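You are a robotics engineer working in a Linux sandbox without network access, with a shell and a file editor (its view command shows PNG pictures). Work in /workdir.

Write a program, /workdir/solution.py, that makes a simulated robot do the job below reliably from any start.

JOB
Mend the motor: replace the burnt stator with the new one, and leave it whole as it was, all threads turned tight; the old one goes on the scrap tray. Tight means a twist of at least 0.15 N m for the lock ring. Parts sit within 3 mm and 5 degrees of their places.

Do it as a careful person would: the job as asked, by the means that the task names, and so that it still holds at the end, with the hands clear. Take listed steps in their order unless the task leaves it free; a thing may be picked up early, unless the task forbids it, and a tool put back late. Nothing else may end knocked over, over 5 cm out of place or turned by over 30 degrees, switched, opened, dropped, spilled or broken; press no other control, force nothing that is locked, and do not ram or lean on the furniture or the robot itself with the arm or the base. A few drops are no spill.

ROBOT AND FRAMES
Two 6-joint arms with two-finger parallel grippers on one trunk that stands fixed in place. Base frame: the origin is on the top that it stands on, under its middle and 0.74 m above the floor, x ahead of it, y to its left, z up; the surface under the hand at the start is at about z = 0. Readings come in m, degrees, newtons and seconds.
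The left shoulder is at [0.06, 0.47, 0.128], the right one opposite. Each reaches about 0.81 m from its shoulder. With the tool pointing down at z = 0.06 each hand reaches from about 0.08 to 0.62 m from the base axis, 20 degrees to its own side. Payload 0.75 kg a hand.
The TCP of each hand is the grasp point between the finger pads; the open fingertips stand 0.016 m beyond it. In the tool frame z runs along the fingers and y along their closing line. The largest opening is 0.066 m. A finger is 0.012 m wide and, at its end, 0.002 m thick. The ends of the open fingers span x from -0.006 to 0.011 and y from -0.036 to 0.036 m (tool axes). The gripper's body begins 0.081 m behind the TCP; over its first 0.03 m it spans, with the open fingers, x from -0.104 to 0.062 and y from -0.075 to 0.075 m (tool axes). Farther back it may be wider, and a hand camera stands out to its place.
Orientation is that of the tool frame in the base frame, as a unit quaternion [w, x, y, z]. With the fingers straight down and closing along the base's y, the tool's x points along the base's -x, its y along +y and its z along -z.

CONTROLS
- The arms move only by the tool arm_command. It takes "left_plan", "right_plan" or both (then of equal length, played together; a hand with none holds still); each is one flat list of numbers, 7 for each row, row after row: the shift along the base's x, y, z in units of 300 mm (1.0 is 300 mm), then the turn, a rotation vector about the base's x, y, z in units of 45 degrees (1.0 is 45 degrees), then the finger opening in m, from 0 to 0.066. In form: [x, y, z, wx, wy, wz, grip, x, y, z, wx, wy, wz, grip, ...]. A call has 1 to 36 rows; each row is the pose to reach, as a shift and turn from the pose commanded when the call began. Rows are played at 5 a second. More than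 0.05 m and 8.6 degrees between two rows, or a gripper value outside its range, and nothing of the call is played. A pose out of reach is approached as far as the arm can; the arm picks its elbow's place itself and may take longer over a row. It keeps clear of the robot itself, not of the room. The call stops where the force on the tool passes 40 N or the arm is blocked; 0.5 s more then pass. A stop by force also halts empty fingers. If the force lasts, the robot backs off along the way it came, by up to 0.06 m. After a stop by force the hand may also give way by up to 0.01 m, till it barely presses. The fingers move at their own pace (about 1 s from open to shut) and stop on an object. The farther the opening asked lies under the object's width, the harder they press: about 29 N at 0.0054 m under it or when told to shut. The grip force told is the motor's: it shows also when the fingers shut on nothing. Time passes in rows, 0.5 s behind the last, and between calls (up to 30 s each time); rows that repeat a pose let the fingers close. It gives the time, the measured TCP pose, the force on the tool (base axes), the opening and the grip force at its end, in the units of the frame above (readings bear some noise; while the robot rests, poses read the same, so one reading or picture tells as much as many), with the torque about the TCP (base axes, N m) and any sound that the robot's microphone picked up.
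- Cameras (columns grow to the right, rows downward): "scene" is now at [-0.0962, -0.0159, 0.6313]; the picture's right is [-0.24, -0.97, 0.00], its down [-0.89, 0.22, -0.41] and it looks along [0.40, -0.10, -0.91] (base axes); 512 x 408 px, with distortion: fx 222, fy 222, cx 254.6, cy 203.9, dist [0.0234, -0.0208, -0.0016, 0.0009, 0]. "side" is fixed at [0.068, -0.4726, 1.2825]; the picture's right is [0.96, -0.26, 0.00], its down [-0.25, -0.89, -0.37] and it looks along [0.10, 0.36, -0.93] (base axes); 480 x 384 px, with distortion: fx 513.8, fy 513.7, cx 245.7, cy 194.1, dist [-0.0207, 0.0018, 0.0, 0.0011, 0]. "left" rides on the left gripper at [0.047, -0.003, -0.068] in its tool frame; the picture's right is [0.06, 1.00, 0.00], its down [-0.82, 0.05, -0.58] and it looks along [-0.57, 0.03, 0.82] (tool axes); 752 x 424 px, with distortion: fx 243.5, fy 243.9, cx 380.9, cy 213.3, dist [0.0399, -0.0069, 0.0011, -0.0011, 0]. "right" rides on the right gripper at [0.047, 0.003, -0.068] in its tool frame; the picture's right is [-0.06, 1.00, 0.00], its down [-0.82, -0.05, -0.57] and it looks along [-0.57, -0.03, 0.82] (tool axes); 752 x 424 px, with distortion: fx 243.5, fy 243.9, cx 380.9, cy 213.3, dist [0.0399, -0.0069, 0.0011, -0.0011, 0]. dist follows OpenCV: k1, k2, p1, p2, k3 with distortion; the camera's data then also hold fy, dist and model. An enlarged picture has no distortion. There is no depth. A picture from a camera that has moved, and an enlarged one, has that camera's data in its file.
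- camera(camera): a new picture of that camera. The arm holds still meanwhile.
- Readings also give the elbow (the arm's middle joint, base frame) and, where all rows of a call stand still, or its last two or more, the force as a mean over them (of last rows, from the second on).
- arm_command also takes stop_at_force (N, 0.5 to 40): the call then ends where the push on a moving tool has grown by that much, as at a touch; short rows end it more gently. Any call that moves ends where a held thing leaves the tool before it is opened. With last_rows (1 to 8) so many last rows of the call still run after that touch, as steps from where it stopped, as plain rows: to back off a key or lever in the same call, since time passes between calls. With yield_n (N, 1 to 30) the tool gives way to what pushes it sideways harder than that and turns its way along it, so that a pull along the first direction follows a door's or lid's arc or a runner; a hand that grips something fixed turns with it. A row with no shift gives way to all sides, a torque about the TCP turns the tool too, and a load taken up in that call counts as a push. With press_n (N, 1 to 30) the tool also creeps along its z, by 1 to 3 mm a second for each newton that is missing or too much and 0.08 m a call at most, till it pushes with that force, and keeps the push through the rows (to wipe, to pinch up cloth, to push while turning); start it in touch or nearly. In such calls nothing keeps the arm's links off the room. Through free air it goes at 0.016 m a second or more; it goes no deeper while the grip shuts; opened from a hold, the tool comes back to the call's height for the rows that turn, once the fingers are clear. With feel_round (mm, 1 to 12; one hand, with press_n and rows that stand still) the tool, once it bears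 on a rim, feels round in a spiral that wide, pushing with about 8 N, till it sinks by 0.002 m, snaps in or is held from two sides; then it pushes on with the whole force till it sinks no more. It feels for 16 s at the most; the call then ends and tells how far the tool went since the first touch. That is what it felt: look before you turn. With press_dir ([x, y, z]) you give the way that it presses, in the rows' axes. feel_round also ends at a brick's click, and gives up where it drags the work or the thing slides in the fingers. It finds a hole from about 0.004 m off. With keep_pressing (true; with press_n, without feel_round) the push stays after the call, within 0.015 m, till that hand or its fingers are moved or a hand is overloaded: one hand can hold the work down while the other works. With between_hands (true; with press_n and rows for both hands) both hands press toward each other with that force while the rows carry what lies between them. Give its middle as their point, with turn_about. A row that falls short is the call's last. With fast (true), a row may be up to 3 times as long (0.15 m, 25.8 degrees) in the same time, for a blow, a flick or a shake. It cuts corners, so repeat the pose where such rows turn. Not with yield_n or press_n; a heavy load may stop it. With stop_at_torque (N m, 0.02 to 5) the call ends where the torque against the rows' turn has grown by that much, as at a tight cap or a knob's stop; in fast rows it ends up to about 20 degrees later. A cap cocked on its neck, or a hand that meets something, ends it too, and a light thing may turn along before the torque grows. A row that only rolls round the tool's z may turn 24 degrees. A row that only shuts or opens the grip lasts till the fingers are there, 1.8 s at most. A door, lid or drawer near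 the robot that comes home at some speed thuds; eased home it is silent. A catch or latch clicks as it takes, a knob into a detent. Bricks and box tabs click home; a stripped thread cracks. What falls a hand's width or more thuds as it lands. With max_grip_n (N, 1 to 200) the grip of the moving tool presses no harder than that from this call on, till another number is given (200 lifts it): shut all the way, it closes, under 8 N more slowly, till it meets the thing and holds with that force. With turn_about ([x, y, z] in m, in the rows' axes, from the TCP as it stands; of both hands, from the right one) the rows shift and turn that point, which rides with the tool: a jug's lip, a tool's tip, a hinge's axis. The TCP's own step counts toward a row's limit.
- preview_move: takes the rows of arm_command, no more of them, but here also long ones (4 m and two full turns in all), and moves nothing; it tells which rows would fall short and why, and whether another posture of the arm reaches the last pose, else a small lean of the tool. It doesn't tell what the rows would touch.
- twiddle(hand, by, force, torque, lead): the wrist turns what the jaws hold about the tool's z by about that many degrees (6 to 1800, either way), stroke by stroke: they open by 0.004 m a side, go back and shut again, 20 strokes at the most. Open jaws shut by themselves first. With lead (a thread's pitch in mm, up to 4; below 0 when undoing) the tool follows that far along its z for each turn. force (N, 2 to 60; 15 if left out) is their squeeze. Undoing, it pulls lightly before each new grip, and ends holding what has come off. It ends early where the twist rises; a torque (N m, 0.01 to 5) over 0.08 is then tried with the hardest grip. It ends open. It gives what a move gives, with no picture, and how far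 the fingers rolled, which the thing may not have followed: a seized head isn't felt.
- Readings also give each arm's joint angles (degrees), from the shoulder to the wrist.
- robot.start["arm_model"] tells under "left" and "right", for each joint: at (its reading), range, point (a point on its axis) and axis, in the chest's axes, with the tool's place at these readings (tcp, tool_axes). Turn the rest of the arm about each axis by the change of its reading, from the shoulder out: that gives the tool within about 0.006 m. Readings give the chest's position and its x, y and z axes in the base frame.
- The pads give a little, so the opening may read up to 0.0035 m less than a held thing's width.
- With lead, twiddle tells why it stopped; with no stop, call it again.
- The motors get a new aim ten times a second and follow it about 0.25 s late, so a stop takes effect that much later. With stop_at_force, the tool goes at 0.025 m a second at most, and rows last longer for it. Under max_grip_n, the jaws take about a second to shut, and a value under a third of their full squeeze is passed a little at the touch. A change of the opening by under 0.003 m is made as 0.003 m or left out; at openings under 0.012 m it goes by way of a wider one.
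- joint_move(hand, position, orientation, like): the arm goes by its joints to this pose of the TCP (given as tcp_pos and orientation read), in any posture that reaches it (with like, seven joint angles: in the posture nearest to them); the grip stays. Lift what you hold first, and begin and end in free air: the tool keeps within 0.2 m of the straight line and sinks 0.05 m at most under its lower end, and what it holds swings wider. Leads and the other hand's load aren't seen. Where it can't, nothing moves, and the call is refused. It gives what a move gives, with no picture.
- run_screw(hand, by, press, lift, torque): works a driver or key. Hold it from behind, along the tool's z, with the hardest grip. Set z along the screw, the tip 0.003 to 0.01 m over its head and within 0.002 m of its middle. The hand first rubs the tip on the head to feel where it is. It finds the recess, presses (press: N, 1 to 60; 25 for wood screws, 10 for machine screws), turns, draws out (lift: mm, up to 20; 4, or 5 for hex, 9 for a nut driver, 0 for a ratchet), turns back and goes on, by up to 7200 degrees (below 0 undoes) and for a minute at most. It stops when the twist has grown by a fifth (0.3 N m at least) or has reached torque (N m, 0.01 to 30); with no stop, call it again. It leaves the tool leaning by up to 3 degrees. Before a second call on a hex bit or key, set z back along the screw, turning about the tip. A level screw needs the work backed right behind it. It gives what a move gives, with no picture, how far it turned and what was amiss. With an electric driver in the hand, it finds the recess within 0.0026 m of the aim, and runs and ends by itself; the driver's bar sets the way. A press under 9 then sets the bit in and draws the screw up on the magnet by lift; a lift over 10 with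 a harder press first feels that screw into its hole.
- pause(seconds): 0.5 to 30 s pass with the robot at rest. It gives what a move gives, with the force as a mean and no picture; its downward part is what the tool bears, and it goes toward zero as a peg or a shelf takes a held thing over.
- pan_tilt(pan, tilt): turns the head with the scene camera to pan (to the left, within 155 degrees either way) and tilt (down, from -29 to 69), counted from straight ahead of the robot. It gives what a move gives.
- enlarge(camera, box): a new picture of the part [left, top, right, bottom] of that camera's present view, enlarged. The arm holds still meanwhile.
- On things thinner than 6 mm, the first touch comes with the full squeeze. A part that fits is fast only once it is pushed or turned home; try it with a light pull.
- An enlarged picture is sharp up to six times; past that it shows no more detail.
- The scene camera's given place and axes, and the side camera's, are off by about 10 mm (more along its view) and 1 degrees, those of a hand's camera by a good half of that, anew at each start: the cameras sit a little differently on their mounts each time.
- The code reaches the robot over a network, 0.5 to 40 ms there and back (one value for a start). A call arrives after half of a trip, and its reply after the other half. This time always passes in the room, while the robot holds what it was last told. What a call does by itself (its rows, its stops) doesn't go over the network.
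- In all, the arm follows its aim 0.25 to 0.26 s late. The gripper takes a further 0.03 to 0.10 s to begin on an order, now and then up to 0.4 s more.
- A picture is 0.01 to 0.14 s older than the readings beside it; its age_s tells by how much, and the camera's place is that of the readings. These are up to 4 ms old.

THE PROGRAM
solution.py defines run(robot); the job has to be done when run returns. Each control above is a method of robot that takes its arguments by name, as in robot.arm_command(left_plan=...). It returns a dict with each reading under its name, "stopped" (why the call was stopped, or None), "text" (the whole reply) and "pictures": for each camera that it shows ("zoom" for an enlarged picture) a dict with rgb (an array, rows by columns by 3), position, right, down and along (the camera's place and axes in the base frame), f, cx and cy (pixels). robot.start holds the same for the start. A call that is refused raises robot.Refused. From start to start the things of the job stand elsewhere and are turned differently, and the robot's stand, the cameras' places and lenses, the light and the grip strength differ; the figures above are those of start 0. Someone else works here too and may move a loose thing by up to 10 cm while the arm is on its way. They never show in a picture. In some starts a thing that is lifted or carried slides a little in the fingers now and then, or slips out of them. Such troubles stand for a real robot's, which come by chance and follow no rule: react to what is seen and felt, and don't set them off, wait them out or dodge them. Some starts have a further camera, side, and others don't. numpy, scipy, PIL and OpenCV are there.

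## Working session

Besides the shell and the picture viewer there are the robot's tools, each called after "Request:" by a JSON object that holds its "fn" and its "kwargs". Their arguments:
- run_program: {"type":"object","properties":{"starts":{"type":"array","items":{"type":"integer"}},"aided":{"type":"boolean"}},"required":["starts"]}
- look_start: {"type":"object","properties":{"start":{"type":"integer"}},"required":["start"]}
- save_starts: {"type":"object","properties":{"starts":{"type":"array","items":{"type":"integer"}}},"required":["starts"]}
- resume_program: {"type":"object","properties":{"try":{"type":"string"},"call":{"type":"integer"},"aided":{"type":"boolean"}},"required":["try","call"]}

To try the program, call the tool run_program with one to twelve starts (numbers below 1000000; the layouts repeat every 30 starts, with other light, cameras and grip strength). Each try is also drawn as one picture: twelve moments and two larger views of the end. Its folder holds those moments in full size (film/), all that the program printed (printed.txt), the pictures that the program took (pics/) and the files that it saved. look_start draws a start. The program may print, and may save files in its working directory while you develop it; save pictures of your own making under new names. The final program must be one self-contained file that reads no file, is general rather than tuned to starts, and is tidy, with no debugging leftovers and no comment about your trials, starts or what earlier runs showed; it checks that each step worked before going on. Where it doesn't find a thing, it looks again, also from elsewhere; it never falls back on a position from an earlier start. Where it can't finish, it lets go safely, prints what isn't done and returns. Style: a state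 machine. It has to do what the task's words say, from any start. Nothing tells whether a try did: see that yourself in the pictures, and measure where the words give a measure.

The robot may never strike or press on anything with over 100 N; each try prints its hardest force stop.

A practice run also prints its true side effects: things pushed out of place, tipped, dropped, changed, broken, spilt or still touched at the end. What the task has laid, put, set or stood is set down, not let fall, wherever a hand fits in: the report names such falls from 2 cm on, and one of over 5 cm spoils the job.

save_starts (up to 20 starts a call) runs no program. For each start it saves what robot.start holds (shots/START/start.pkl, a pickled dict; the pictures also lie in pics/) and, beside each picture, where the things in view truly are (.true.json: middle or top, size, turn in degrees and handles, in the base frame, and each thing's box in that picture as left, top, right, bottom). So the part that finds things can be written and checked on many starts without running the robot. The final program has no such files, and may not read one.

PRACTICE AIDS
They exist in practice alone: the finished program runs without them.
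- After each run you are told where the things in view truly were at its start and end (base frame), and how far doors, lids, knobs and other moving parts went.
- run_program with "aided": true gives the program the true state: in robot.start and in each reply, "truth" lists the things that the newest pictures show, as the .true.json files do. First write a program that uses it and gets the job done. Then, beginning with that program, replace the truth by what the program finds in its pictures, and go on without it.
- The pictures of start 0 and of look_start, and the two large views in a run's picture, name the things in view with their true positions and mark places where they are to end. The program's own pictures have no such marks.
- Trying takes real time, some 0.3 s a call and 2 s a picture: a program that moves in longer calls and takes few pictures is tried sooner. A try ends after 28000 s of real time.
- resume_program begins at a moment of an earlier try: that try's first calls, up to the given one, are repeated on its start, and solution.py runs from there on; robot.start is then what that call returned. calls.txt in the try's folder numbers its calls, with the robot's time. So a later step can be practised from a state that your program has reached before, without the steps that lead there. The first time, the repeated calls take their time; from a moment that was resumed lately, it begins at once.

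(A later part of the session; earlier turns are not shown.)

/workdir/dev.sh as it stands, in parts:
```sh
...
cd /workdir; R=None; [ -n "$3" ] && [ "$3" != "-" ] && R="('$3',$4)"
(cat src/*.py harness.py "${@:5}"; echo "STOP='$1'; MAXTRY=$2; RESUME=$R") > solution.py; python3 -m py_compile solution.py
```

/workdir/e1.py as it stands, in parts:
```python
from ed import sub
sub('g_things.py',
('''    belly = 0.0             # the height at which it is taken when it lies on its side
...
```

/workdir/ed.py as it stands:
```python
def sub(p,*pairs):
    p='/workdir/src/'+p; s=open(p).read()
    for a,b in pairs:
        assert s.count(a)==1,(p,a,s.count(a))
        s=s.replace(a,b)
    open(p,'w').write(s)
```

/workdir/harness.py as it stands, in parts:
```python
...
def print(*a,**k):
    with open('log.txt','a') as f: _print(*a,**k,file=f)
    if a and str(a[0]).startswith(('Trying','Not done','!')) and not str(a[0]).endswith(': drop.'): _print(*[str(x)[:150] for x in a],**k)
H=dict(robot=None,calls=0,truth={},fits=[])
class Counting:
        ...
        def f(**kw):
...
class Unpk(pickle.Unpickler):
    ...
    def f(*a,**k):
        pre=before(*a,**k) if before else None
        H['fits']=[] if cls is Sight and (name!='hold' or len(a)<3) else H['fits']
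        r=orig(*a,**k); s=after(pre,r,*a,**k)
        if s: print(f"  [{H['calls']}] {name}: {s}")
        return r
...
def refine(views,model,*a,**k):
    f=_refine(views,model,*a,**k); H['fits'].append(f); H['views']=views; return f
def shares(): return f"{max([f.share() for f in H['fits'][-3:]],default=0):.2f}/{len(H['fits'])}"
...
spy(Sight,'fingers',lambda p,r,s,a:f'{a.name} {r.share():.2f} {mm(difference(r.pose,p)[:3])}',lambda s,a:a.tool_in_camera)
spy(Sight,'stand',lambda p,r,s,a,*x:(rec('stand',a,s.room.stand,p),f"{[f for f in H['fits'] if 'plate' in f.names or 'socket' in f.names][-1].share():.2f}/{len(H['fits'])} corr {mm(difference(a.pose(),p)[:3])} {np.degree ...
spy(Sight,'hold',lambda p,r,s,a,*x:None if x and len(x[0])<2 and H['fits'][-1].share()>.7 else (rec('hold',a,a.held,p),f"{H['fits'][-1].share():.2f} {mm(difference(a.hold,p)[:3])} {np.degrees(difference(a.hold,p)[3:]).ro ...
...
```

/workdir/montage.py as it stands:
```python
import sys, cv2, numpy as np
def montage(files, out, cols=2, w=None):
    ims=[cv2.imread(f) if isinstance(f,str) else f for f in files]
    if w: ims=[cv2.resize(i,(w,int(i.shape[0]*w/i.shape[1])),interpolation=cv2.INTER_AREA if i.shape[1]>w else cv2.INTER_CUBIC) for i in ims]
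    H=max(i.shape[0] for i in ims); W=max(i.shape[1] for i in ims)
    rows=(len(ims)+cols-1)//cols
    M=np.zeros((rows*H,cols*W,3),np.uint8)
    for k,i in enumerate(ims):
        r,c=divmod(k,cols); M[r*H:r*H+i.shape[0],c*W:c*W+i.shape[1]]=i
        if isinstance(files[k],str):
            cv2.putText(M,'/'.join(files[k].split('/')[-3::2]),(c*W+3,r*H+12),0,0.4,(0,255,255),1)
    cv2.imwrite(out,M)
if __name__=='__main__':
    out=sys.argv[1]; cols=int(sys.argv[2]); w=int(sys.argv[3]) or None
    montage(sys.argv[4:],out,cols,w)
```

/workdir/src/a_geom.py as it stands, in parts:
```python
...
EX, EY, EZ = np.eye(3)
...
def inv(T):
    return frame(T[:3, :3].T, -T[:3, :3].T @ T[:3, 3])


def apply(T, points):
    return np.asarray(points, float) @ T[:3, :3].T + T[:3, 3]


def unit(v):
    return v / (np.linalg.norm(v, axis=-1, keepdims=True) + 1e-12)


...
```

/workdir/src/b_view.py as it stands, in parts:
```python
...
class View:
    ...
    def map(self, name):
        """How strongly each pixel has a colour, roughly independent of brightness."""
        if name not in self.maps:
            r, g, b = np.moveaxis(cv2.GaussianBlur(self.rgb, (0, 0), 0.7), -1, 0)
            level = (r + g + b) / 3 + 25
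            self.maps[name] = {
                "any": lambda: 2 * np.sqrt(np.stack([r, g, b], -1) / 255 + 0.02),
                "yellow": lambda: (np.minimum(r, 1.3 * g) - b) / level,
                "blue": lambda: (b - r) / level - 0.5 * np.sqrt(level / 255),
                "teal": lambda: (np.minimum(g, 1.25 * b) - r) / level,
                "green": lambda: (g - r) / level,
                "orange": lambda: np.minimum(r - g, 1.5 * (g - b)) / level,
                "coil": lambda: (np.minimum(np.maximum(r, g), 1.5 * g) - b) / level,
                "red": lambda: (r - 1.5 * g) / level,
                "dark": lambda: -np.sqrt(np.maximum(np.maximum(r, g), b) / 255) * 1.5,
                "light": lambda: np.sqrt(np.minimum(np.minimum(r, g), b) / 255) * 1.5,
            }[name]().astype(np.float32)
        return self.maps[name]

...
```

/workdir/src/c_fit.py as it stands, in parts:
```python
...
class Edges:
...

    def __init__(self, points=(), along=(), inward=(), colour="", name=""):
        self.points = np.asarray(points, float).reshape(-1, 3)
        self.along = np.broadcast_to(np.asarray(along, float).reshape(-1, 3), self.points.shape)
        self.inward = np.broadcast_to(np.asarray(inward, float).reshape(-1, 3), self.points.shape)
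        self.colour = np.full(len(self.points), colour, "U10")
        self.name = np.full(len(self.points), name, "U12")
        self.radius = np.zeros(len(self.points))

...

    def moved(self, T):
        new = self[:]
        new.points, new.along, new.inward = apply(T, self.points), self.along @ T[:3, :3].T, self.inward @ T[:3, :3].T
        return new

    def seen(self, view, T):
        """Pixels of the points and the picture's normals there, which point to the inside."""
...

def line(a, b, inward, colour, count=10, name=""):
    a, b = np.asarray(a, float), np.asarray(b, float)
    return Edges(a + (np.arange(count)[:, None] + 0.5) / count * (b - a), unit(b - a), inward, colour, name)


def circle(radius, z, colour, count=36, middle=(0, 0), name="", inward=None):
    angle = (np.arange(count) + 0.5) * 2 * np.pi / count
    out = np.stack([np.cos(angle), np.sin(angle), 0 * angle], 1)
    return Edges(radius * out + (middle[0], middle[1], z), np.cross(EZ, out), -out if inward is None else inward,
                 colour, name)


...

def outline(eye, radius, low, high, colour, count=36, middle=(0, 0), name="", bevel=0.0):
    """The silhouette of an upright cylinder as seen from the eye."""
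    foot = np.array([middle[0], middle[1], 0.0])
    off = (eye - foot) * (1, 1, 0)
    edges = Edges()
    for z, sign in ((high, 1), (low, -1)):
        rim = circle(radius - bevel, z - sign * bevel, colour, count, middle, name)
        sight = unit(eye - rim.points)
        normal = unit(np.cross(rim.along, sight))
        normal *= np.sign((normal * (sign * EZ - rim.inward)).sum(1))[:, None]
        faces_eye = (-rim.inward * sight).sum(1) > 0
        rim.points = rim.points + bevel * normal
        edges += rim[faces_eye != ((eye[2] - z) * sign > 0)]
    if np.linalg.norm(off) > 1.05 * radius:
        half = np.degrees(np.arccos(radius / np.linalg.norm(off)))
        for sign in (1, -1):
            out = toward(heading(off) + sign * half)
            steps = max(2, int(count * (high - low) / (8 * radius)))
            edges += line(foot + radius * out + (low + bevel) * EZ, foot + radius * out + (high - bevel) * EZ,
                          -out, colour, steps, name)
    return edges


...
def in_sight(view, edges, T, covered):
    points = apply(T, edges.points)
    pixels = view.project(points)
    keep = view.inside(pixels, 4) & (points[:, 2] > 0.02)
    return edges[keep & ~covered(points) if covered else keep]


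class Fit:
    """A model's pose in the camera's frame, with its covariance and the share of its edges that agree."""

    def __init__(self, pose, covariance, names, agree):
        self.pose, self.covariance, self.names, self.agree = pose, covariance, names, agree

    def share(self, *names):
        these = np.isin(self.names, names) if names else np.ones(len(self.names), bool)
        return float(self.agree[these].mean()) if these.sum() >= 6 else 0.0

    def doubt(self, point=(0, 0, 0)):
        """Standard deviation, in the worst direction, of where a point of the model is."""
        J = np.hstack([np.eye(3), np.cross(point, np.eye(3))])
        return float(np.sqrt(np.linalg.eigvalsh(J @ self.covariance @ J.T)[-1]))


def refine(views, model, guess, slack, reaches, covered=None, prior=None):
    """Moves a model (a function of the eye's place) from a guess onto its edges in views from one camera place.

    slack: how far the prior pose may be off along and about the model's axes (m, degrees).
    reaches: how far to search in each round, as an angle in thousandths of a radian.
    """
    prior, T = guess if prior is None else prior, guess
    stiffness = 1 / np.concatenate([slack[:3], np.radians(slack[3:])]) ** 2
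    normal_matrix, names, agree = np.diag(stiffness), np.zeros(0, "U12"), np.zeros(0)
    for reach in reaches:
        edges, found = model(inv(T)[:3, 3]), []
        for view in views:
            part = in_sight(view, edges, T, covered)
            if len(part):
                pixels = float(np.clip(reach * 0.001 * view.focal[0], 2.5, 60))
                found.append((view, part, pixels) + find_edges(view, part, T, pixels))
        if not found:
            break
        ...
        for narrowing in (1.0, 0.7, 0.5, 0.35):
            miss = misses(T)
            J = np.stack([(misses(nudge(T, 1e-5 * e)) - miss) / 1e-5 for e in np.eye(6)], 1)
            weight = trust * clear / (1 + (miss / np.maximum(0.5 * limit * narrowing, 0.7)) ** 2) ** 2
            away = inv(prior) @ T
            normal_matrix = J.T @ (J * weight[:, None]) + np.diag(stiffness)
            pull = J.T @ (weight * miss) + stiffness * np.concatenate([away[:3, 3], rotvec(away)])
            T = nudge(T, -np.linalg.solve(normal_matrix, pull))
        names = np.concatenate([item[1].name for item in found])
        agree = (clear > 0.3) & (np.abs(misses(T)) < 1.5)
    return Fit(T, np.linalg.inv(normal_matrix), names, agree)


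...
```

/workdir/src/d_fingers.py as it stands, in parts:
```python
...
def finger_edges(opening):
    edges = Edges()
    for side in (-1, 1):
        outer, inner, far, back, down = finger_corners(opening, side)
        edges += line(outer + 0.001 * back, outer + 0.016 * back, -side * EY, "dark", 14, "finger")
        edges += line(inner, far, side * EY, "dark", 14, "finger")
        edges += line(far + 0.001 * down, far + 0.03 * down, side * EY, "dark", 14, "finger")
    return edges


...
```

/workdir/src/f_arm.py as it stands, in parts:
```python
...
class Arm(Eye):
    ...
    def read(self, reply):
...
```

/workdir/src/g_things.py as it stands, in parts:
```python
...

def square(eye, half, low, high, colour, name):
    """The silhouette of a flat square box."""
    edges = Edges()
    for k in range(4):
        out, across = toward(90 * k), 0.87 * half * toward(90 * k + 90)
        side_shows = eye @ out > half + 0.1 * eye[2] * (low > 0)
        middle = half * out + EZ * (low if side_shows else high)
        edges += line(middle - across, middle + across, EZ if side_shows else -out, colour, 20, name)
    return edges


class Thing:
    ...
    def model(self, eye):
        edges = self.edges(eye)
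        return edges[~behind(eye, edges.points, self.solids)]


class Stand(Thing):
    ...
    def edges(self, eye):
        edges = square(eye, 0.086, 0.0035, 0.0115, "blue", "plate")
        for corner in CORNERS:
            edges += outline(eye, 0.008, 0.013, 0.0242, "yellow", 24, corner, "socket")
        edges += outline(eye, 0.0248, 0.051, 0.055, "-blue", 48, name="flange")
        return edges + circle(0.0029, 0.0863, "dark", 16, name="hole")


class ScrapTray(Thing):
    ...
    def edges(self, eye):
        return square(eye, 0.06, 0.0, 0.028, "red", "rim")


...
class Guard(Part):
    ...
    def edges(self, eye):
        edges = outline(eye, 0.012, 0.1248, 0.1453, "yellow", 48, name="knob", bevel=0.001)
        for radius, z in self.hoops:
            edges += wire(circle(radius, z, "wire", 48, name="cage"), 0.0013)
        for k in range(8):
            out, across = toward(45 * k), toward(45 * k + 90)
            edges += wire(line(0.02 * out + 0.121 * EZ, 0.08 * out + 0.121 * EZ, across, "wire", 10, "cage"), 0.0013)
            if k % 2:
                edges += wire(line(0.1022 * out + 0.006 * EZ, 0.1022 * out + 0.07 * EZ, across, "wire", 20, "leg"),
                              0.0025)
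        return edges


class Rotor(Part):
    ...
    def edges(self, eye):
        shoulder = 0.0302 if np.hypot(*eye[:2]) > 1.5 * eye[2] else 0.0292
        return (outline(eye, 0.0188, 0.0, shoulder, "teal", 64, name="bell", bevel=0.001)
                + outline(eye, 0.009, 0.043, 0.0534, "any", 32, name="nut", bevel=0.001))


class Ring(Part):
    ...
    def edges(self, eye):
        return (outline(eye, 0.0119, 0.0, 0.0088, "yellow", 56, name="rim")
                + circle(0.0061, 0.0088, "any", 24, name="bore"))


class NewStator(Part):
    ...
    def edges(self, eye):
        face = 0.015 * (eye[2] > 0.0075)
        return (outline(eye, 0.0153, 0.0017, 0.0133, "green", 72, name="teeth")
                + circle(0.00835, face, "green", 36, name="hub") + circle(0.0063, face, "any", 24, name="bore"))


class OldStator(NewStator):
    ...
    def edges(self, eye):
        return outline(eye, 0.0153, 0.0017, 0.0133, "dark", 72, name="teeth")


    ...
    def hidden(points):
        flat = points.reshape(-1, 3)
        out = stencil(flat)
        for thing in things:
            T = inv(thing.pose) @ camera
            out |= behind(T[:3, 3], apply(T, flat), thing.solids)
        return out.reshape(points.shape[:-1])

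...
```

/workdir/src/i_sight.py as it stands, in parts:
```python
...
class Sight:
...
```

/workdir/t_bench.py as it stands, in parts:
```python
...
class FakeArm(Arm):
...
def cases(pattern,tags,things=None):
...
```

```bash
cd /workdir; cat -n src/j_job.py | sed -n 1,260p
```

```text
     1	
     2	
     3	# ---------------------------------------------------------------- what the hands can do
     4	
     5	HOVER = 0.05
     6	WHOLE_TABLE = np.array([0.3, 0.0, 0.0]), (0.36, 0.6)
     7	
     8	
     9	class Worker:
    10	    def __init__(self, robot):
    11	        self.robot, self.head = robot, Head(robot)
    12	        self.arms = self.left, self.right = Arm(robot, "left"), Arm(robot, "right")
    13	        self.room = Room([arm.chain.shoulder for arm in self.arms])
    14	        self.sight, self.busy = Sight(self.room), set(self.arms)
    15	
    16	    def travel(self, arm, goal):
    17	        """Goes straight up, over whatever is in the way, and straight down to a goal. The other arm makes room."""
    18	        for other in self.busy - {arm}:
    19	            self.rest(other)
    20	        self.busy.add(arm)
    21	        self.fly(arm, goal)
    22	
    23	    def fly(self, arm, goal):
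    24	        way = self.room.way(arm, arm.pose(), goal, arm.held, arm.hold)[1]
    25	        for leg in ([arm.pose(), way[0]], way, [way[-1], goal]):
    26	            if np.abs(leg[-1] - leg[0]).max() > 0.002:
    27	                arm.follow([pose for a, b in zip(leg, leg[1:]) for pose in arm.line(a, b, 0.025)])
    28	
    29	    def rest(self, arm):
    30	        """Takes a hand to straight ahead of its shoulder, where it is out of the way and hides nothing."""
    31	        if arm in self.busy:
    32	            place = arm.chain.shoulder * (1, 1, 0) + (0.31, 0, max(0.25, arm.tip()[2] * (not arm.anchored)))
    33	            level = turn(EZ, -yaw_of(arm.pose())) @ frame(arm.pose()[:3, :3]) if arm.held else DOWN
    34	            self.fly(arm, shift(*place) @ level @ shift(*-TIP))
    35	            self.busy.remove(arm)
    36	
    37	    def nearer_arm(self, place):
    38	        return min(self.arms, key=lambda arm: np.linalg.norm(place - arm.chain.shoulder))
    39	
    40	    def view_pose(self, arm, place, height, aback=0.0):
    41	        """A pose from which the hand's camera sees a place, as near over it as the arm reaches with ease."""
    42	        way = heading(place - arm.chain.shoulder)
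    43	        poses = [hand_pose(place * (1, 1, 0) + height * EZ + ahead * EX - back * toward(way), way, tilt)
    44	                 for ahead in (0, 0.04, 0.08, 0.12) for back in aback + np.array([0, 0.04, 0.08, 0.12, 0.16, -0.04, -0.08])
    45	                 for tilt in (0, 10, 20)]
    46	        return max(poses, key=lambda pose: min(arm.reach(pose), 0.02))
    47	
    48	    def overview(self, pan=0):
    49	        for arm in self.arms:
    50	            self.rest(arm)
    51	        self.robot.pan_tilt(pan=pan, tilt=58)
    52	        return self.head.look()
    53	
    54	    def find(self, thing):
    55	        """Searches for a thing: where it last was, with the head, then all over the table with the hands' cameras."""
    56	        last = WHOLE_TABLE[0] if thing.pose is None else thing.place * (1, 1, 0)
    57	        if thing.pose is not None and (self.back_on_stand(thing) or self.scan(thing, last)):
    58	            return
    59	        for pan in (0, 20, -20):
    60	            if self.sight.search(self.head, self.overview(pan), thing, *WHOLE_TABLE) and self.scan(thing, thing.place):
    61	                return
    62	        places = [np.array([x, y, 0.0]) for y in (0.0, 0.2, 0.42, -0.2, -0.42) for x in (0.15, 0.33) if x > abs(y) / 2]
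    63	        if not any(self.scan(thing, place) for place in sorted(places, key=lambda place: np.linalg.norm(place - last))):
    64	            raise Trouble(f"the {thing.name} isn't seen anywhere")
    65	
    66	    def scan(self, thing, place):
    67	        """Looks for a thing on the table round a place, with the nearer hand's camera. Tells whether it is there."""
    68	        arm = self.nearer_arm(place)
    69	        if self.room.stand.pose is not None and thing is not self.room.stand:
    70	            self.anchor(arm)
    71	        self.travel(arm, self.view_pose(arm, place, 0.2, 0.04))
    72	        return bool(self.sight.search(arm, arm.look(), thing, place * (1, 1, 0), (0.2, 0.2)))
    73	
    74	    def back_on_stand(self, part):
    75	        """Looks whether a part that was lost over the stand has fallen onto it."""
    76	        room, arm = self.room, self.nearer_arm(part.place)
    77	        if part not in room.parts or np.hypot(*(part.place - room.stand.place)[:2]) > 0.04:
    78	            return False
    79	        part.pose = shift(*room.seat(part)[:3, 3]) @ turn(EZ, part.yaw)
    80	        self.approach(arm, part)
    81	        if self.examine(arm, part):
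    82	            return True
    83	        part.pose[2, 3] = 0.0
    84	        return False
    85	
    86	    def calibrate(self, arm):
    87	        """Measures how a hand's camera sits, turning the hand till the fingers stand out against the table."""
    88	        self.rest(arm)
    89	        self.busy.add(arm)
    90	        fits, place = [], arm.tip()
    91	        for yaw in (60, 100, 20):
    92	            arm.move(hand_pose(place, -np.sign(place[1]) * yaw))
    93	            fits.append(self.sight.fingers(arm))
    94	            if fits[-1].share() > 0.9:
    95	                break
    96	        best = max(fits, key=Fit.share)
    97	        if best.share() < 0.7:
    98	            raise Trouble(f"the {arm.name} camera doesn't make out its fingers")
    99	        arm.tool_in_camera = best.pose
   100	
   101	    def anchor(self, arm):
   102	        """Calibrates an arm on the stand before its first work."""
   103	        if not arm.anchored:
   104	            self.travel(arm, self.view_pose(arm, self.room.stand.place, 0.21))
   105	            self.sight.stand(arm)
   106	
   107	    def examine(self, arm, part):
   108	        """Measures where a part is from close by. Tells whether it was seen."""
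   109	        if not self.room.on_stand(part):
   110	            return self.sight.locate(arm, part)
   111	        views = self.sight.stand(arm, apply(part.pose, part.detail))
   112	        return self.sight.tube_covered(arm, views[-1]) if part is self.room.old else self.sight.locate(arm, part, views)
   113	
   114	    def holder(self, part):
   115	        return next((arm for arm in self.arms if arm.held is part), None)
   116	
   117	    def take(self, part, then=None):
   118	        """Grips a part where it is now, and pulls it clear if that is on the stand. Gives the arm that has it."""
   119	        for _ in range(3):
   120	            arm = self.holder(part)
   121	            if not arm:
   122	                arm = self.room.best_arm(self.arms, part, then)
   123	                self.grip(arm, part, *self.approach(arm, part, then))
   124	            if self.room.on_stand(part):
   125	                arm.move(raised(arm.pose(), part.entry + 0.008 - part.place[2]), 0.004)
   126	            slant = lean(DOWN @ arm.hold)
   127	            if slant < SLANT:
   128	                return arm
   129	            (self.put_by if slant < 45 else self.stand_up)(arm)
   130	        raise Trouble(f"the {part.name} can't be taken squarely")
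   131	
   132	    def approach(self, arm, part, then=None):
   133	        """Brings the open hand over a part, following it if it has been moved. Gives the side and tilt to take it by."""
   134	        self.anchor(arm)
   135	        arm.set_grip(OPEN)
   136	        for _ in range(4):
   137	            side, tilt = self.room.best_grasp(arm, part, then)[1:]
   138	            planned = grasp(part, part.pose, side, tilt)
   139	            self.travel(arm, raised(planned, HOVER))
   140	            if self.room.on_stand(part):
   141	                self.sight.note_turn(arm, self.sight.stand(arm), part)
   142	            elif not (lean(part.pose) > 5 and self.sight.locate(arm, part)
   143	                      or self.sight.search(arm, arm.look(), part, part.place, (0.13, 0.13), 2)):
   144	                raise Lost(part)
   145	            change = difference(grasp(part, part.pose, side, tilt), planned)
   146	            if np.linalg.norm(change[:3]) < 0.02 and np.linalg.norm(change[3:]) < np.radians(16):
   147	                return side, tilt
   148	        raise Trouble(f"the {part.name} doesn't stay in one place")
   149	
   150	    def grip(self, arm, part, side, tilt):
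   151	        """From over a part: looks once more, brings the fingers round it and shuts them."""
   152	        arm.set_grip(part.width + 0.014)
   153	        arm.move(raised(grasp(part, part.pose, side, tilt), part.top - part.grip + 0.008), 0.015)
   154	        yaw = part.yaw + side
   155	        if not self.examine(arm, part) and not self.room.on_stand(part):
   156	            raise Lost(part)
   157	        target = grasp(part, part.pose, side if part.repeat > 30 or part.lies else yaw - part.yaw, tilt)
   158	        arm.move(target, 0.008)
   159	        arm.settle(target)
   160	        if np.linalg.norm(arm.miss(target)[:3]) > 0.004:
   161	            raise Trouble(f"the fingers don't get round the {part.name}")
   162	        arm.set_grip(0.0)
   163	        if not arm.holds(part):
   164	            raise Lost(part, f"isn't between the fingers, which shut to {arm.opening / MM:.0f} mm")
   165	        arm.held, arm.hold = part, inv(arm.pose()) @ part.pose
   166	
   167	    def release(self, arm, height):
   168	        """Opens the fingers a little and draws the hand up."""
   169	        part, arm.held = arm.held, None
   170	        part.pose = upright(part.pose)
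   171	        arm.set_grip(part.width + 0.014)
   172	        arm.move(raised(arm.pose(), height), 0.008)
   173	
   174	    def lower(self, arm):
   175	        """Lowers the held part till something bears it, and lets go."""
   176	        part = arm.held
   177	        if not arm.feel(-1, 3.0, 0.036):
   178	            raise Trouble(f"nothing bears the {part.name} where it was to stand")
   179	        arm.relax()
   180	        self.release(arm, part.top - part.grip + 0.015)
   181	
   182	    def set_down(self, arm, pose):
   183	        """From over a pose: sets the held part down there and checks that it stands."""
   184	        part = arm.held
   185	        self.sight.hold(arm)
   186	        arm.move(raised(pose, 0.012) @ inv(arm.hold), 0.01)
   187	        self.lower(arm)
   188	        if not self.sight.locate(arm, part):
   189	            raise Lost(part)
   190	
   191	    def free_place(self, arm, hold):
   192	        pose = self.room.parking(arm, arm.held, hold)[1]
   193	        if pose is None:
   194	            raise Trouble(f"there is no room on the table for the {arm.held.name}")
   195	        return pose
   196	
   197	    def put_by(self, arm):
   198	        pose = self.free_place(arm, arm.hold)
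   199	        self.room.shunned.append(pose[:3, 3])
   200	        self.travel(arm, raised(pose, MARGIN) @ inv(arm.hold))
   201	        self.set_down(arm, pose)
   202	        self.room.shunned.pop()
   203	
   204	    def stand_up(self, arm):
   205	        """Sets a part that was taken lying down with a leaning hand, so that it tips onto its underside."""
   206	        part = arm.held
   207	        hold = hold_of(part, 90, -np.sign(arm.hold[0, 2]) * part.stoop)
   208	        pose = self.free_place(arm, hold)
   209	        self.travel(arm, raised(pose, MARGIN) @ inv(hold))
   210	        self.lower(arm)
   211	        part.pose = pose
   212	
   213	    def put_on_tray(self, arm):
   214	        tray = self.room.scrap
   215	        for _ in range(4):
   216	            place = tray.place
   217	            self.travel(arm, self.view_pose(arm, place, 0.13, 0.03))
   218	            if not self.sight.search(arm, arm.look(), tray, place, (0.13, 0.13), 2):
   219	                raise Lost(tray)
   220	            if np.linalg.norm(tray.place - place) < 0.025:
   221	                pose = self.room.best_drop(arm, arm.held, arm.hold)[1]
   222	                self.travel(arm, raised(pose, HOVER + 0.01) @ inv(arm.hold))
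   223	                return self.set_down(arm, pose)
   224	        raise Trouble("the scrap tray doesn't stay in one place")
   225	
   226	    def mount(self, arm):
   227	        """Puts the held part on the stand, pushes it as far as it goes and lets go."""
   228	        part, stand = arm.held, self.room.stand
   229	        seat = inv(stand.pose) @ self.room.best_seat(arm, part, arm.hold)[1]
   230	
   231	        def at(height):
   232	            return raised(stand.pose @ seat, height - part.seat) @ inv(arm.hold)
   233	
   234	        def look():
   235	            detail = np.concatenate([apply(pose, part.detail) for pose in (part.pose, stand.pose @ seat)])
   236	            self.sight.stand(arm, detail)
   237	
   238	        for _ in range(3):
   239	            self.travel(arm, at(part.seat + part.lift))
   240	            look()
   241	            if np.hypot(*(part.place - stand.place)[:2]) < 0.015:
   242	                break
   243	        arm.move(at(part.seat + part.lift))
   244	        for _ in range(4):
   245	            arm.move(at(part.entry + 0.01), 0.01)
   246	            look()
   247	            arm.settle(at(part.entry + 0.007), arm.hold[:3, 3], within=0.001, height=0.003, tries=3)
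   248	            look()
   249	            if self.enter(arm, at(part.entry)):
   250	                break
   251	            arm.move(raised(arm.pose(), 0.008), 0.004)
   252	        else:
   253	            raise Trouble(f"the {part.name} doesn't find its way onto the stand")
   254	        arm.feel(-1, part.push, part.entry - part.seat + 0.05)
   255	        arm.relax()
   256	        self.release(arm, part.top - part.grip + 0.012)
   257	        if part.snaps and not arm.snapped:
   258	            raise Trouble(f"the {part.name} wasn't heard to snap home")
   259	
   260	    def enter(self, arm, target):
```

```bash
cd /workdir; cat -n src/j_job.py | sed -n 260,490p; cat dv.py t_bench.py ed.py
```

```text
   260	    def enter(self, arm, target):
   261	        """Lowers the held part past the stand's entry, steering it all the way. Tells whether it went in."""
   262	        part, blocked = arm.held, 0
   263	        for _ in range(24):
   264	            miss = arm.miss(target, arm.hold[:3, 3])
   265	            if miss[2] > 0.004:
   266	                return True
   267	            height, drop = part.place[2], blocked % 2 == 0 and np.hypot(*miss[:2]) < 0.0008 + 0.3 * max(-miss[2], 0)
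   268	            arm.steer(target, arm.hold[:3, 3], 0.002 * drop)
   269	            blocked = blocked + 1 if height - part.place[2] < 0.0005 and (drop or blocked % 2) else 0
   270	            if blocked > 8:
   271	                break
   272	        return False
   273	
   274	    def check_seat(self, arm, part, height):
   275	        """Looks whether a part sits on the stand, no higher than it should."""
   276	        part.pose[:2, 3] = self.room.stand.place[:2]
   277	        if not self.examine(arm, part) or not self.room.on_stand(part):
   278	            raise Lost(part)
   279	        if part.place[2] > height + 0.0013:
   280	            raise Trouble(f"the {part.name} sits {(part.place[2] - height) / MM:.1f} mm too high")
   281	
   282	    def grip_ring(self, arm, roll):
   283	        """Takes a fresh grip on the ring on the stand, with the wrist rolled for a stroke."""
   284	        ring = self.room.ring
   285	        self.grip(arm, ring, heading(ring.place - arm.chain.shoulder) + roll - ring.yaw, 0)
   286	
   287	    def twist(self, arm, start, angles, lean_on):
   288	        """Turns the hand from its pose at the grip about the thread, following the pitch and leaning along it."""
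   289	        axis = shift(*self.room.stand.place)
   290	        way = arm.solve([axis @ turn(EZ, angle) @ inv(axis) @ raised(start, Ring.pitch * angle / 360 + lean_on)
   291	                         for angle in angles])
   292	        arm.play(way, onward=True)
   293	        return np.hypot(*(arm.held.place - self.room.stand.place)[:2])
   294	
   295	    def unscrew(self, arm):
   296	        """Turns the ring, stroke by stroke, till a light pull lifts it off."""
   297	        ring = self.room.ring
   298	        self.approach(arm, ring)
   299	        for _ in range(8):
   300	            self.grip_ring(arm, -150)
   301	            start, last = arm.pose(), ring.place[2] > ring.thread_start - 0.001
   302	            for angles in np.split(np.arange(7.5, 301, 7.5), 4):
   303	                if self.twist(arm, start, angles, 0.001) > 0.004:
   304	                    break
   305	            if last:
   306	                arm.feel(1, 5.0, 0.008)
   307	            if ring.place[2] > ring.thread_start + 0.003:
   308	                return
   309	            self.release(arm, 0.008)
   310	        raise Trouble("the lock ring doesn't come off its thread")
   311	
   312	    def screw_tight(self, arm):
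   313	        """Runs the ring down and goes on till the twist, less the wrist's own friction, is well above tight."""
   314	        ring = self.room.ring
   315	        self.approach(arm, ring)
   316	        start, readings = arm.pose(), []
   317	        for step in range(1, 6):
   318	            arm.play(arm.solve([start @ turn(EZ, 3 * step)]) * 2, onward=step > 1)
   319	            readings.append(arm.torque[2])
   320	        friction, twists = np.mean(readings[1:]), [0.0, 0.0]
   321	        for _ in range(9):
   322	            self.grip_ring(arm, 150)
   323	            start, angle, slow = arm.pose(), 0, 0
   324	            while angle < 300 and slow < 16 and sorted(twists)[-2] < 0.24:
   325	                step = 3 if slow else 10
   326	                off = self.twist(arm, start, [-angle - step / 2, -angle - step], -0.0015)
   327	                angle += step
   328	                twists.append(arm.torque[2] - friction)
   329	                slow = slow + 1 if max(twists[-7 if slow else -1:]) > 0.13 else 0
   330	                if off > 0.0035:
   331	                    break
   332	            self.release(arm, 0.008)
   333	            if sorted(twists)[-2] >= 0.24 or sum(twist > 0.19 for twist in twists) >= 8:
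   334	                return
   335	        raise Trouble(f"the lock ring took a twist of only {sorted(twists)[-2]:.2f} N m")
   336	
   337	
   338	# ---------------------------------------------------------------- the job, as a state machine
   339	
   340	class State(enum.Enum):
   341	    SURVEY = "find the things"
   342	    GUARD_OFF = "take the guard off"
   343	    ROTOR_OFF = "pull the rotor off"
   344	    RING_OFF = "unscrew the lock ring"
   345	    SCRAP_STATOR = "put the burnt stator on the scrap tray"
   346	    FIT_STATOR = "fit the new stator"
   347	    RING_ON = "put the lock ring on"
   348	    TIGHTEN = "turn the lock ring tight"
   349	    ROTOR_ON = "push the rotor on"
   350	    GUARD_ON = "push the guard on"
   351	    WITHDRAW = "take the hands away"
   352	    RECOVER = "get back to a safe pose"
   353	    GIVE_UP = "let go"
   354	    END = "end"
   355	
   356	
   357	STEPS = list(State)[:list(State).index(State.RECOVER)]
   358	ATTEMPTS = 6
   359	
   360	
   361	class Job(Worker):
   362	    """Each state has the method of its name, which starts from wherever things are and checks its own result."""
   363	
   364	    def __init__(self, robot):
   365	        super().__init__(robot)
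   366	        self.state = self.step = State.SURVEY
   367	        self.trouble, self.attempts = None, 0
   368	
   369	    def advance(self):
   370	        """Carries out the present state and goes over to the next."""
   371	        state = self.state
   372	        try:
   373	            getattr(self, state.name.lower())()
   374	        except Trouble as trouble:
   375	            print(f"Trying to {state.value}: {trouble}.")
   376	            self.trouble, self.attempts = trouble, self.attempts + 1
   377	            following = State.RECOVER if self.attempts < ATTEMPTS else State.GIVE_UP
   378	        else:
   379	            following = self.step
   380	            if state is self.step:
   381	                following = self.step = (STEPS + [State.END])[STEPS.index(state) + 1]
   382	                self.attempts = 0
   383	        self.state = State.END if state is State.GIVE_UP else following
   384	
   385	    def survey(self):
   386	        room, head = self.room, self.head
   387	        for arm in self.arms:
   388	            self.calibrate(arm)
   389	        view = self.overview()
   390	        fit = self.sight.search(head, view, room.stand, *WHOLE_TABLE)
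   391	        if fit:
   392	            head.error = inv(head.told) @ room.stand.pose @ inv(fit.pose)
   393	        else:
   394	            self.find(room.stand)
   395	            view = self.overview()
   396	        for part in (room.guard, room.rotor, room.ring, room.old):
   397	            part.pose = room.seat(part)
   398	        self.sight.note_turn(head, [view], room.rotor)
   399	        room.rotor.home_yaw = room.rotor.yaw - room.stand.yaw
   400	        for thing in (room.scrap, room.new):
   401	            if not self.sight.search(head, view, thing, *WHOLE_TABLE):
   402	                self.find(thing)
   403	                view = self.overview()
   404	            room.leaflet.pose = find_leaflet(view, head.camera(), room.obstacles(room.leaflet, robot=False))[1]
   405	        room.spares.pose = shift(*room.new.place * (1, 1, 0))
   406	        room.table = table_outline(view, head.camera(), room.obstacles(room.leaflet, robot=False))
   407	
   408	    def guard_off(self):
   409	        self.put_by(self.take(self.room.guard))
   410	
   411	    def rotor_off(self):
   412	        self.put_by(self.take(self.room.rotor))
   413	
   414	    def ring_off(self):
   415	        ring = self.room.ring
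   416	        if self.room.on_stand(ring) and not self.holder(ring):
   417	            self.unscrew(self.nearer_arm(ring.place))
   418	        self.put_by(self.take(ring))
   419	
   420	    def scrap_stator(self):
   421	        self.put_on_tray(self.take(self.room.old, self.room.best_drop))
   422	
   423	    def refit(self, part, height):
   424	        arm = self.take(part, self.room.best_seat)
   425	        self.mount(arm)
   426	        self.check_seat(arm, part, height)
   427	
   428	    def fit_stator(self):
   429	        self.refit(self.room.new, NewStator.seat)
   430	
   431	    def ring_on(self):
   432	        self.refit(self.room.ring, Ring.thread_start)
   433	
   434	    def tighten(self):
   435	        arm = self.nearer_arm(self.room.stand.place)
   436	        self.screw_tight(arm)
   437	        self.check_seat(arm, self.room.ring, Ring.seat)
   438	
   439	    def rotor_on(self):
   440	        self.refit(self.room.rotor, Rotor.seat)
   441	
   442	    def guard_on(self):
   443	        self.refit(self.room.guard, Guard.seat)
   444	
   445	    def withdraw(self):
   446	        for arm in self.arms:
   447	            self.rest(arm)
   448	
   449	    def recover(self):
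   450	        """Frees the hands from what they may be caught on, and finds again what was lost."""
   451	        lost = [self.trouble.thing] if isinstance(self.trouble, Lost) else []
   452	        for arm in self.busy:
   453	            arm.call("pause", seconds=1.0)
   454	            part = arm.held
   455	            if part and not arm.holds(part):
   456	                arm.held, part.pose = None, upright(raised(part.pose, -part.place[2]))
   457	                lost.append(part)
   458	            if arm.held and self.room.on_stand(part):
   459	                arm.relax()
   460	                self.release(arm, 0.03)
   461	            else:
   462	                if not arm.held:
   463	                    arm.set_grip(min(OPEN, max(arm.opening + 0.012, 0.035)))
   464	                arm.move(raised(arm.pose(), 0.03 * (arm.tip()[2] < 0.2)), 0.01)
   465	                if not arm.held:
   466	                    arm.set_grip(OPEN)
   467	        for thing in lost:
   468	            self.find(thing)
   469	
   470	    def give_up(self):
   471	        print("Not done: " + "; ".join(step.value for step in STEPS[STEPS.index(self.step):-1]) + ".")
   472	        for arm in self.arms:
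   473	            if arm.held and arm.holds(arm.held):
   474	                if self.room.on_stand(arm.held):
   475	                    self.release(arm, 0.03)
   476	                else:
   477	                    self.put_by(arm)
   478	        self.withdraw()
   479	
   480	
   481	def run(robot):
   482	    job = Job(robot)
   483	    while job.state is not State.END:
   484	        job.advance()
import json, pickle, glob, sys, os
import numpy as np, cv2
np.set_printoptions(precision=4, suppress=True, linewidth=170)
for f in sorted(glob.glob('/workdir/src/*.py')):
    exec(compile(open(f).read(),f,'exec'))
from montage import montage
def loadpic(path):
    d=json.load(open(path[:-4]+'.json')); d['rgb']=cv2.imread(path)[...,::-1].copy(); return d
def loadview(path): return View(loadpic(path))
def quatT(p,q): return frame(Rotation.from_quat([q[1],q[2],q[3],q[0]]).as_matrix(),p)
def bgr(v): return np.ascontiguousarray(v.rgb[...,::-1]).astype(np.uint8)
def crop(v,box,k=4,grid=10):
    x0,y0,x1,y1=box; im=cv2.resize(bgr(v)[y0:y1,x0:x1],None,fx=k,fy=k,interpolation=cv2.INTER_CUBIC)
    for x in range(-(-x0//grid)*grid,x1,grid): cv2.putText(im,str(x),(int((x-x0+.5)*k),10),0,0.3,(0,0,255)); cv2.line(im,(int((x-x0+.5)*k),0),(int((x-x0+.5)*k),5),(0,0,255))
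    for y in range(-(-y0//grid)*grid,y1,grid): cv2.putText(im,str(y),(6,int((y-y0+.5)*k)),0,0.3,(0,0,255)); cv2.line(im,(0,int((y-y0+.5)*k)),(5,int((y-y0+.5)*k)),(0,0,255))
    return im
def overlay(view, edges, T, im=None, k=1, col=(255,0,255), covered=None):
    if im is None: im=cv2.resize(bgr(view),None,fx=k,fy=k,interpolation=cv2.INTER_CUBIC)
    edges=in_sight(view,edges,T,covered)
    if len(edges):
        for p in view.project(apply(T,edges.points)):
            cv2.circle(im,tuple(int(round(((x+.5)*k-.5)*8)) for x in p),10,col,-1,cv2.LINE_AA,3)
    return im
from scipy.optimize import least_squares
def bundle(obs, make, p0, free, rounds=(5,3,3), verbose=True):
    """obs: list of dict(views,T,cov); make(p)->model(eye)."""
    p=dict(p0)
    for reach in rounds:
        data=[]
        for o in obs:
            eye=inv(o['T'])[:3,3]; mk=o.get('make',make)
            e=mk(p)(eye); e.idx=np.arange(len(e))
            for v in o['views']:
                part=in_sight(v,e,o['T'],o.get('cov'))
                if len(part)==0: continue
                at,n,cl=find_edges(v,part,o['T'],max(2.5,reach*.001*v.focal[0]))
                data.append((o,eye,v,part.idx,at,n,cl,len(e),part.name))
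        def res(pp,Ts):
            out=[]
            for o,eye,v,idx,at,n,cl,N,_ in data:
                e=o.get('make',make)(pp)(eye)
                if len(e)!=N: out.append(None); continue
                out.append(((v.project(apply(Ts[id(o)],e.points[idx]))-at)*n).sum(1))
            return out
        Ts={id(o):o['T'] for o in obs}
        r0=res(p,Ts); off=np.cumsum([0]+[len(r) for r in r0]); J=np.zeros((off[-1],len(free)+6*len(obs)))
        for k,name in enumerate(free):
            pp=dict(p); pp[name]+=1e-7
            for i,r in enumerate(res(pp,Ts)):
                if r is not None: J[off[i]:off[i+1],k]=(r-r0[i])/1e-7
        oi={id(o):i for i,o in enumerate(obs)}
        for k in range(6):
            for i,r in enumerate(res(p,{a:nudge(T,1e-6*np.eye(6)[k]) for a,T in Ts.items()})):
                J[off[i]:off[i+1],len(free)+6*oi[id(data[i][0])]+k]=(r-r0[i])/1e-6
        r=np.concatenate(r0); cl=np.concatenate([d[6] for d in data]); x=np.zeros(J.shape[1])
        reg=np.r_[np.full(len(free),1/.003**2),np.concatenate([1/np.array(o.get('sig',[.02]*3+[.1]*3))**2 for o in obs])]
        for s in (3,2,1.2,.8,.8):
            w=cl/(1+((r+J@x)/s)**2)**2
            H=J.T@(J*w[:,None])+np.diag(reg); x=-np.linalg.solve(H,J.T@(w*r))
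        for k,name in enumerate(free): p[name]+=x[k]
        for i,o in enumerate(obs): o['T']=nudge(o['T'],x[len(free)+6*i:][:6])
    sd=np.sqrt(np.diag(np.linalg.inv(H))); rr=r+J@x; names=np.concatenate([d[8] for d in data])
    if verbose:
        print({n:f'{p[n]*1000:.2f}+-{sd[k]*1000:.2f}' for k,n in enumerate(free)})
        print({str(n):(round(float(((np.abs(rr)<1.5)&(cl>.3))[names==n].mean()),2),round(float(np.median(np.abs(rr[names==n]))),2)) for n in np.unique(names)})
    return p
def loadlog(run):
    L=pickle.load(open(run+'/log.pkl','rb')); fs=[f for f in sorted(glob.glob(run+'/pics/*.png')) if '/000_' not in f]
    assert len(fs)==len(L),(len(fs),len(L))
    for l,f in zip(L,fs): l['view']=loadview(f); l['file']=f
    return L
def loadrec(run):
    L=pickle.load(open(run+'/rec.pkl','rb'))
    for l in L:
        vs=[]
        for d in l['views']:
            v=View.__new__(View); v.__dict__=dict(d); v.rgb=d['rgb'].astype(np.float32); v.height,v.width=v.rgb.shape[:2]; v.maps={}; vs.append(v)
        l['views']=vs
    return L
class _U(pickle.Unpickler):
    def persistent_load(s,p): return None if p=='robot' else globals()[p]
Chain.length=.606
def loadjob(run,tag='*'): return _U(open(sorted(glob.glob(f'{run}/job_{tag}*.pkl'))[0],'rb')).load()[0]
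def truth(i): return {t['name']:t for t in json.load(open(f'shots/{i%30}/pics/000_scene.true.json'))['things'] if 'centre' in t}
def recs(run):
    L=pickle.load(open(run+'/rec.pkl','rb')); fs=[f for f in sorted(glob.glob(run+'/pics/*.png'),key=lambda f:int(f.split('/')[-1].split('_')[0])) if '/000_' not in f]
    cs=[(int(l.split()[0]),l.split()[3]) for l in open(run+'/calls.txt') if l[0].isdigit() and l.split()[3] in ('camera','enlarge')]
    cs=cs[-len(fs):]
    for l in L:
        k=max(i for i,(c,_) in enumerate(cs) if c<=l['call']); j=k
        while cs[j][1]!='camera': j-=1
        l['files']=[fs[j]]+([fs[k]] if k>j else [])
    return L
def roomof(l):
    room=Room([np.array([.06,.47,.128]),np.array([.06,-.47,.128])])
    for t in [room.stand,room.scrap,room.spares,room.leaflet]+room.parts: t.pose=l['room'].get(type(t).__name__)
    return room
def showfit(view,model,T,covered,im=None):
    e=in_sight(view,model(inv(T)[:3,3]),T,covered); im=bgr(view) if im is None else im
    if not len(e): return im
    at,n,cl=find_edges(view,e,T,2.5); p=view.project(apply(T,e.points)); ok=(cl>.3)&(abs(((p-at)*n).sum(1))<1.5)
    for q,o in zip(p,ok): cv2.circle(im,tuple(int(round(x*8)) for x in q),10,(0,255,0) if o else (255,0,255),-1,cv2.LINE_AA,3)
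    return im
from dv import *
import time, collections
class FakeArm(Arm):
    def __init__(s,l,vs): s.l,s.vs,s.name=l,vs,l['hand']
    def camera(s): return s.l['cam']
    def cover(s): return finger_cover(s.l['tic'],s.l['opening']) if s.l['tic'] is not None else Stencil()
    def closer(s,v,p): return s.vs
    def look(s): return s.vs[0]
def cases(pattern,tags,things=None):
    for run in sorted(glob.glob(pattern)):
        fs=sorted(glob.glob(run+'/pics/*.png'))
        for l in recs(run):
            if l['tag'] in tags and l['hand']!='scene' and (not things or l['thing'] in things) and l['pre'] is not None:
                f=l['files']
                if l['tag']=='search' and len(f)>1: f=[f[0],fs[fs.index(f[0])+1]]
                room=roomof(l); th=next(t for t in room.things() if type(t).__name__==l['thing']); th.pose=l['pre'].copy()
                yield run,l,[loadview(x) for x in f],room,th
if __name__=='__main__':
    out=collections.defaultdict(list); ims=[]
    for run,l,vs,room,th in cases(sys.argv[1],sys.argv[2].split(','),sys.argv[3:]):
        arm=FakeArm(l,vs); S=Sight(room); got=[]; note=S.note; S.note=lambda e,v,t,f:(got.append(f),note(e,v,t,f)); t0=time.time(); on=th in room.parts and room.on_stand(th); hid=S.hidden(arm,th)
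        r=S.search(arm,vs[0],th,th.place,(.13,.13),1) if l['tag']=='search' else S.locate(arm,th,vs)
        sh=got[0].share() if got else 0; z=(l['cam']@got[0].pose)[2,3]*1000 if got else np.nan
        out[l['tag'],l['thing'],'stand' if on else 'table'].append(f"{sh:.2f}/{z:.1f}"+(f"<{run[-7:]}:{l['call']}>" if sh<.7 else ''))
        if sh<.7: ims.append(showfit(vs[-1],th.model,got[0].pose if got else inv(l['cam'])@th.pose,hid))
    for k,v in sorted(out.items()): print(*k,' '.join(v))
    if ims: montage(ims[:12],'v/a.png',3,500)
def sub(p,*pairs):
    p='/workdir/src/'+p; s=open(p).read()
    for a,b in pairs:
        assert s.count(a)==1,(p,a,s.count(a))
        s=s.replace(a,b)
    open(p,'w').write(s)
```

```bash
cd /workdir; mkdir -p old/v5; cp src/*.py old/v5/; cat > t_e.py <<'EOF'
from ed import sub
import re
sub('b_view.py',('''                "light": lambda: np.sqrt(np.minimum(np.minimum(r, g), b) / 255) * 1.5,\n''',''))
sub('c_fit.py',
('colour="", name=""):\n        self.points','colour=""):\n        self.points'),
('        self.name = np.full(len(self.points), name, "U12")\n',''),
('def line(a, b, inward, colour, count=10, name=""):','def line(a, b, inward, colour, count):'),
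('unit(b - a), inward, colour, name)','unit(b - a), inward, colour)'),
('def circle(radius, z, colour, count=36, middle=(0, 0), name="", inward=None):','def circle(radius, z, colour, count=36, middle=(0, 0)):'),
('np.cross(EZ, out), -out if inward is None else inward,\n                 colour, name)','np.cross(EZ, out), -out, colour)'),
('def outline(eye, radius, low, high, colour, count=36, middle=(0, 0), name="", bevel=0.0):','def outline(eye, radius, low, high, colour, count, middle=(0, 0), bevel=0.0):'),
('colour, count, middle, name)','colour, count, middle)'),
('-out, colour, steps, name)','-out, colour, steps)'),
('''    def moved(self, T):
        new = self[:]
        new.points, new.along, new.inward = apply(T, self.points), self.along @ T[:3, :3].T, self.inward @ T[:3, :3].T
        return new

''',''),
('''    """A model's pose in the camera's frame, with its covariance and the share of its edges that agree."""

    def __init__(self, pose, covariance, names, agree):
        self.pose, self.covariance, self.names, self.agree = pose, covariance, names, agree

    def share(self, *names):
        these = np.isin(self.names, names) if names else np.ones(len(self.names), bool)
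        return float(self.agree[these].mean()) if these.sum() >= 6 else 0.0

    def doubt(self, point=(0, 0, 0)):
        """Standard deviation, in the worst direction, of where a point of the model is."""
        J = np.hstack([np.eye(3), np.cross(point, np.eye(3))])
        return float(np.sqrt(np.linalg.eigvalsh(J @ self.covariance @ J.T)[-1]))
''','''    """A model's pose in the camera's frame, how much of its edges is in sight, and which of those agree."""

    def __init__(self, pose, shown, agree):
        self.pose, self.shown, self.agree = pose, shown, agree

    def share(self):
        return float(self.agree.mean()) if len(self.agree) >= 6 else 0.0
'''),
('    normal_matrix, names, agree = np.diag(stiffness), np.zeros(0, "U12"), np.zeros(0)\n','    shown, agree = 0.0, []\n'),
('        names = np.concatenate([item[1].name for item in found])\n','        shown = max(len(item[1]) for item in found) / len(edges)\n'),
('    return Fit(T, np.linalg.inv(normal_matrix), names, agree)','    return Fit(T, shown, agree)'),
)
s=open('src/d_fingers.py').read().replace(', 14, "finger")',', 14)'); open('src/d_fingers.py','w').write(s)
sub('g_things.py',
('def square(eye, half, low, high, colour, name):','def square(eye, half, low, high, colour):'),
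('colour, 20, name)','colour, 20)'),
('"blue", "plate")','"blue")'),('corner, "socket")','corner)'),(', name="flange"',''),(', name="hole"',''),('"red", "rim")','"red")'),
(', name="knob"',''),(', name="cage"',''),('"wire", 10, "cage")','"wire", 10)'),
('"wire", 20, "leg"),\n                              0.0025)','"wire", 20), 0.0025)'),
(', name="bell"',''),(', name="nut"',''),
('''        return (outline(eye, 0.0119, 0.0, 0.0088, "yellow", 56, name="rim")
                + circle(0.0061, 0.0088, "any", 24, name="bore"))''','''        return outline(eye, 0.0119, 0.0, 0.0088, "yellow", 56) + circle(0.0061, 0.0088, "any", 24)'''),
('"green", 72, name="teeth"','"green", 72'),(', name="hub"',''),('24, name="bore"','24'),('"dark", 72, name="teeth"','"dark", 72'),
)
s=open('harness.py').read()
s=s.replace("H['fits'].append(f); H['views']=views; return f","H['fits'].append(f); f.of=type(getattr(model,'__self__',None)).__name__; H['views']=views; return f")
s=s.replace("if 'plate' in f.names or 'socket' in f.names]","if f.of=='Stand']")
s=s.replace("""f"{max([f.share() for f in H['fits'][-3:]],default=0):.2f}/{len(H['fits'])}\"""","""f"{max([f.share() for f in H['fits'][-3:]],default=0):.2f}/{len(H['fits'])} shown {H['fits'][-1].shown if H['fits'] else 0:.2f}\"""")
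open('harness.py','w').write(s)
s=open('dv.py').read().replace('len(e),part.name','len(e),part.colour'); open('dv.py','w').write(s)
EOF
python3 t_e.py; grep -n "moved(\|name=" src/*.py | head; grep -n "shown" harness.py
cat > t_x.py <<'EOF'
from t_bench import *
out=collections.defaultdict(list)
for run,l,vs,room,th in cases('runs/0[34][0-9]_*',['search']):
    if l['pose'] is None: continue
    arm=FakeArm(l,vs); S=Sight(room); hid=S.hidden(arm,th); T=inv(l['cam'])@l['pose']
    e=th.model(inv(T)[:3,3]); out[l['thing']].append((round(len(in_sight(vs[0],e,T,hid))/max(len(e),1),2),run[-11:],l['call']))
for k,v in out.items(): print(k,len(v),sorted(v)[:8])
EOF
timeout 550 python3 t_x.py
```

```text
50:def shares(): return f"{max([f.share() for f in H['fits'][-3:]],default=0):.2f}/{len(H['fits'])} shown {H['fits'][-1].shown if H['fits'] else 0:.2f}"Traceback (most recent call last):
  File "/workdir/t_x.py", line 3, in <module>
    for run,l,vs,room,th in cases('runs/0[34][0-9]_*',['search']):
                            ~~~~~^^^^^^^^^^^^^^^^^^^^^^^^^^^^^^^^
  File "/workdir/t_bench.py", line 12, in cases
    for l in recs(run):
             ~~~~^^^^^
  File "/workdir/dv.py", line 86, in recs
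    L=pickle.load(open(run+'/rec.pkl','rb')); fs=[f for f in sorted(glob.glob(run+'/pics/*.png'),key=lambda f:int(f.split('/')[-1].split('_')[0])) if '/000_' not in f]
                  ~~~~^^^^^^^^^^^^^^^^^^^^^
FileNotFoundError: [Errno 2] No such file or directory: 'runs/038_start9/rec.pkl'
```

```bash
cd /workdir; sed -i "s|    for run in sorted(glob.glob(pattern)):|    for run in sorted(glob.glob(pattern)):\n        if not os.path.exists(run+'/rec.pkl'): continue|" t_bench.py; timeout 550 python3 t_x.py
```

```text
ScrapTray 20 [(0.36, '/030_start2', 207), (0.5, '/030_start2', 203), (0.51, '/036_start9', 206), (0.65, '034_start13', 190), (0.65, '044_start15', 314), (0.68, '/034_start7', 197), (0.68, '037_start10', 228), (0.69, '/032_start0', 193)]
NewStator 27 [(1.0, '/030_start1', 249), (1.0, '/032_start0', 215), (1.0, '/032_start2', 218), (1.0, '/034_start3', 231), (1.0, '/034_start4', 241), (1.0, '/034_start5', 213), (1.0, '/034_start6', 217), (1.0, '/034_start7', 219)]
Ring 39 [(1.0, '/030_start1', 302), (1.0, '/032_start0', 263), (1.0, '/032_start2', 269), (1.0, '/034_start3', 291), (1.0, '/034_start4', 298), (1.0, '/034_start5', 275), (1.0, '/034_start6', 272), (1.0, '/034_start7', 266)]
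Rotor 72 [(0.0, '/042_start3', 304), (0.0, '/042_start3', 310), (0.0, '/042_start3', 330), (0.0, '/042_start3', 338), (0.0, '/042_start3', 381), (0.0, '/042_start3', 387), (0.0, '/042_start3', 406), (0.0, '/042_start3', 413)]
Guard 59 [(0.0, '044_start40', 274), (0.0, '044_start40', 286), (0.17, '044_start40', 259), (0.43, '044_start40', 250), (0.54, '044_start40', 240), (0.66, '034_start12', 584), (0.71, '034_start11', 578), (0.71, '034_start13', 552)]
OldStator 31 [(0.0, '034_start10', 247), (0.0, '034_start10', 265), (0.0, '034_start10', 273), (0.0, '034_start10', 281), (0.0, '034_start10', 335), (0.0, '034_start10', 353), (0.0, '034_start10', 361), (0.0, '034_start10', 369)]
```

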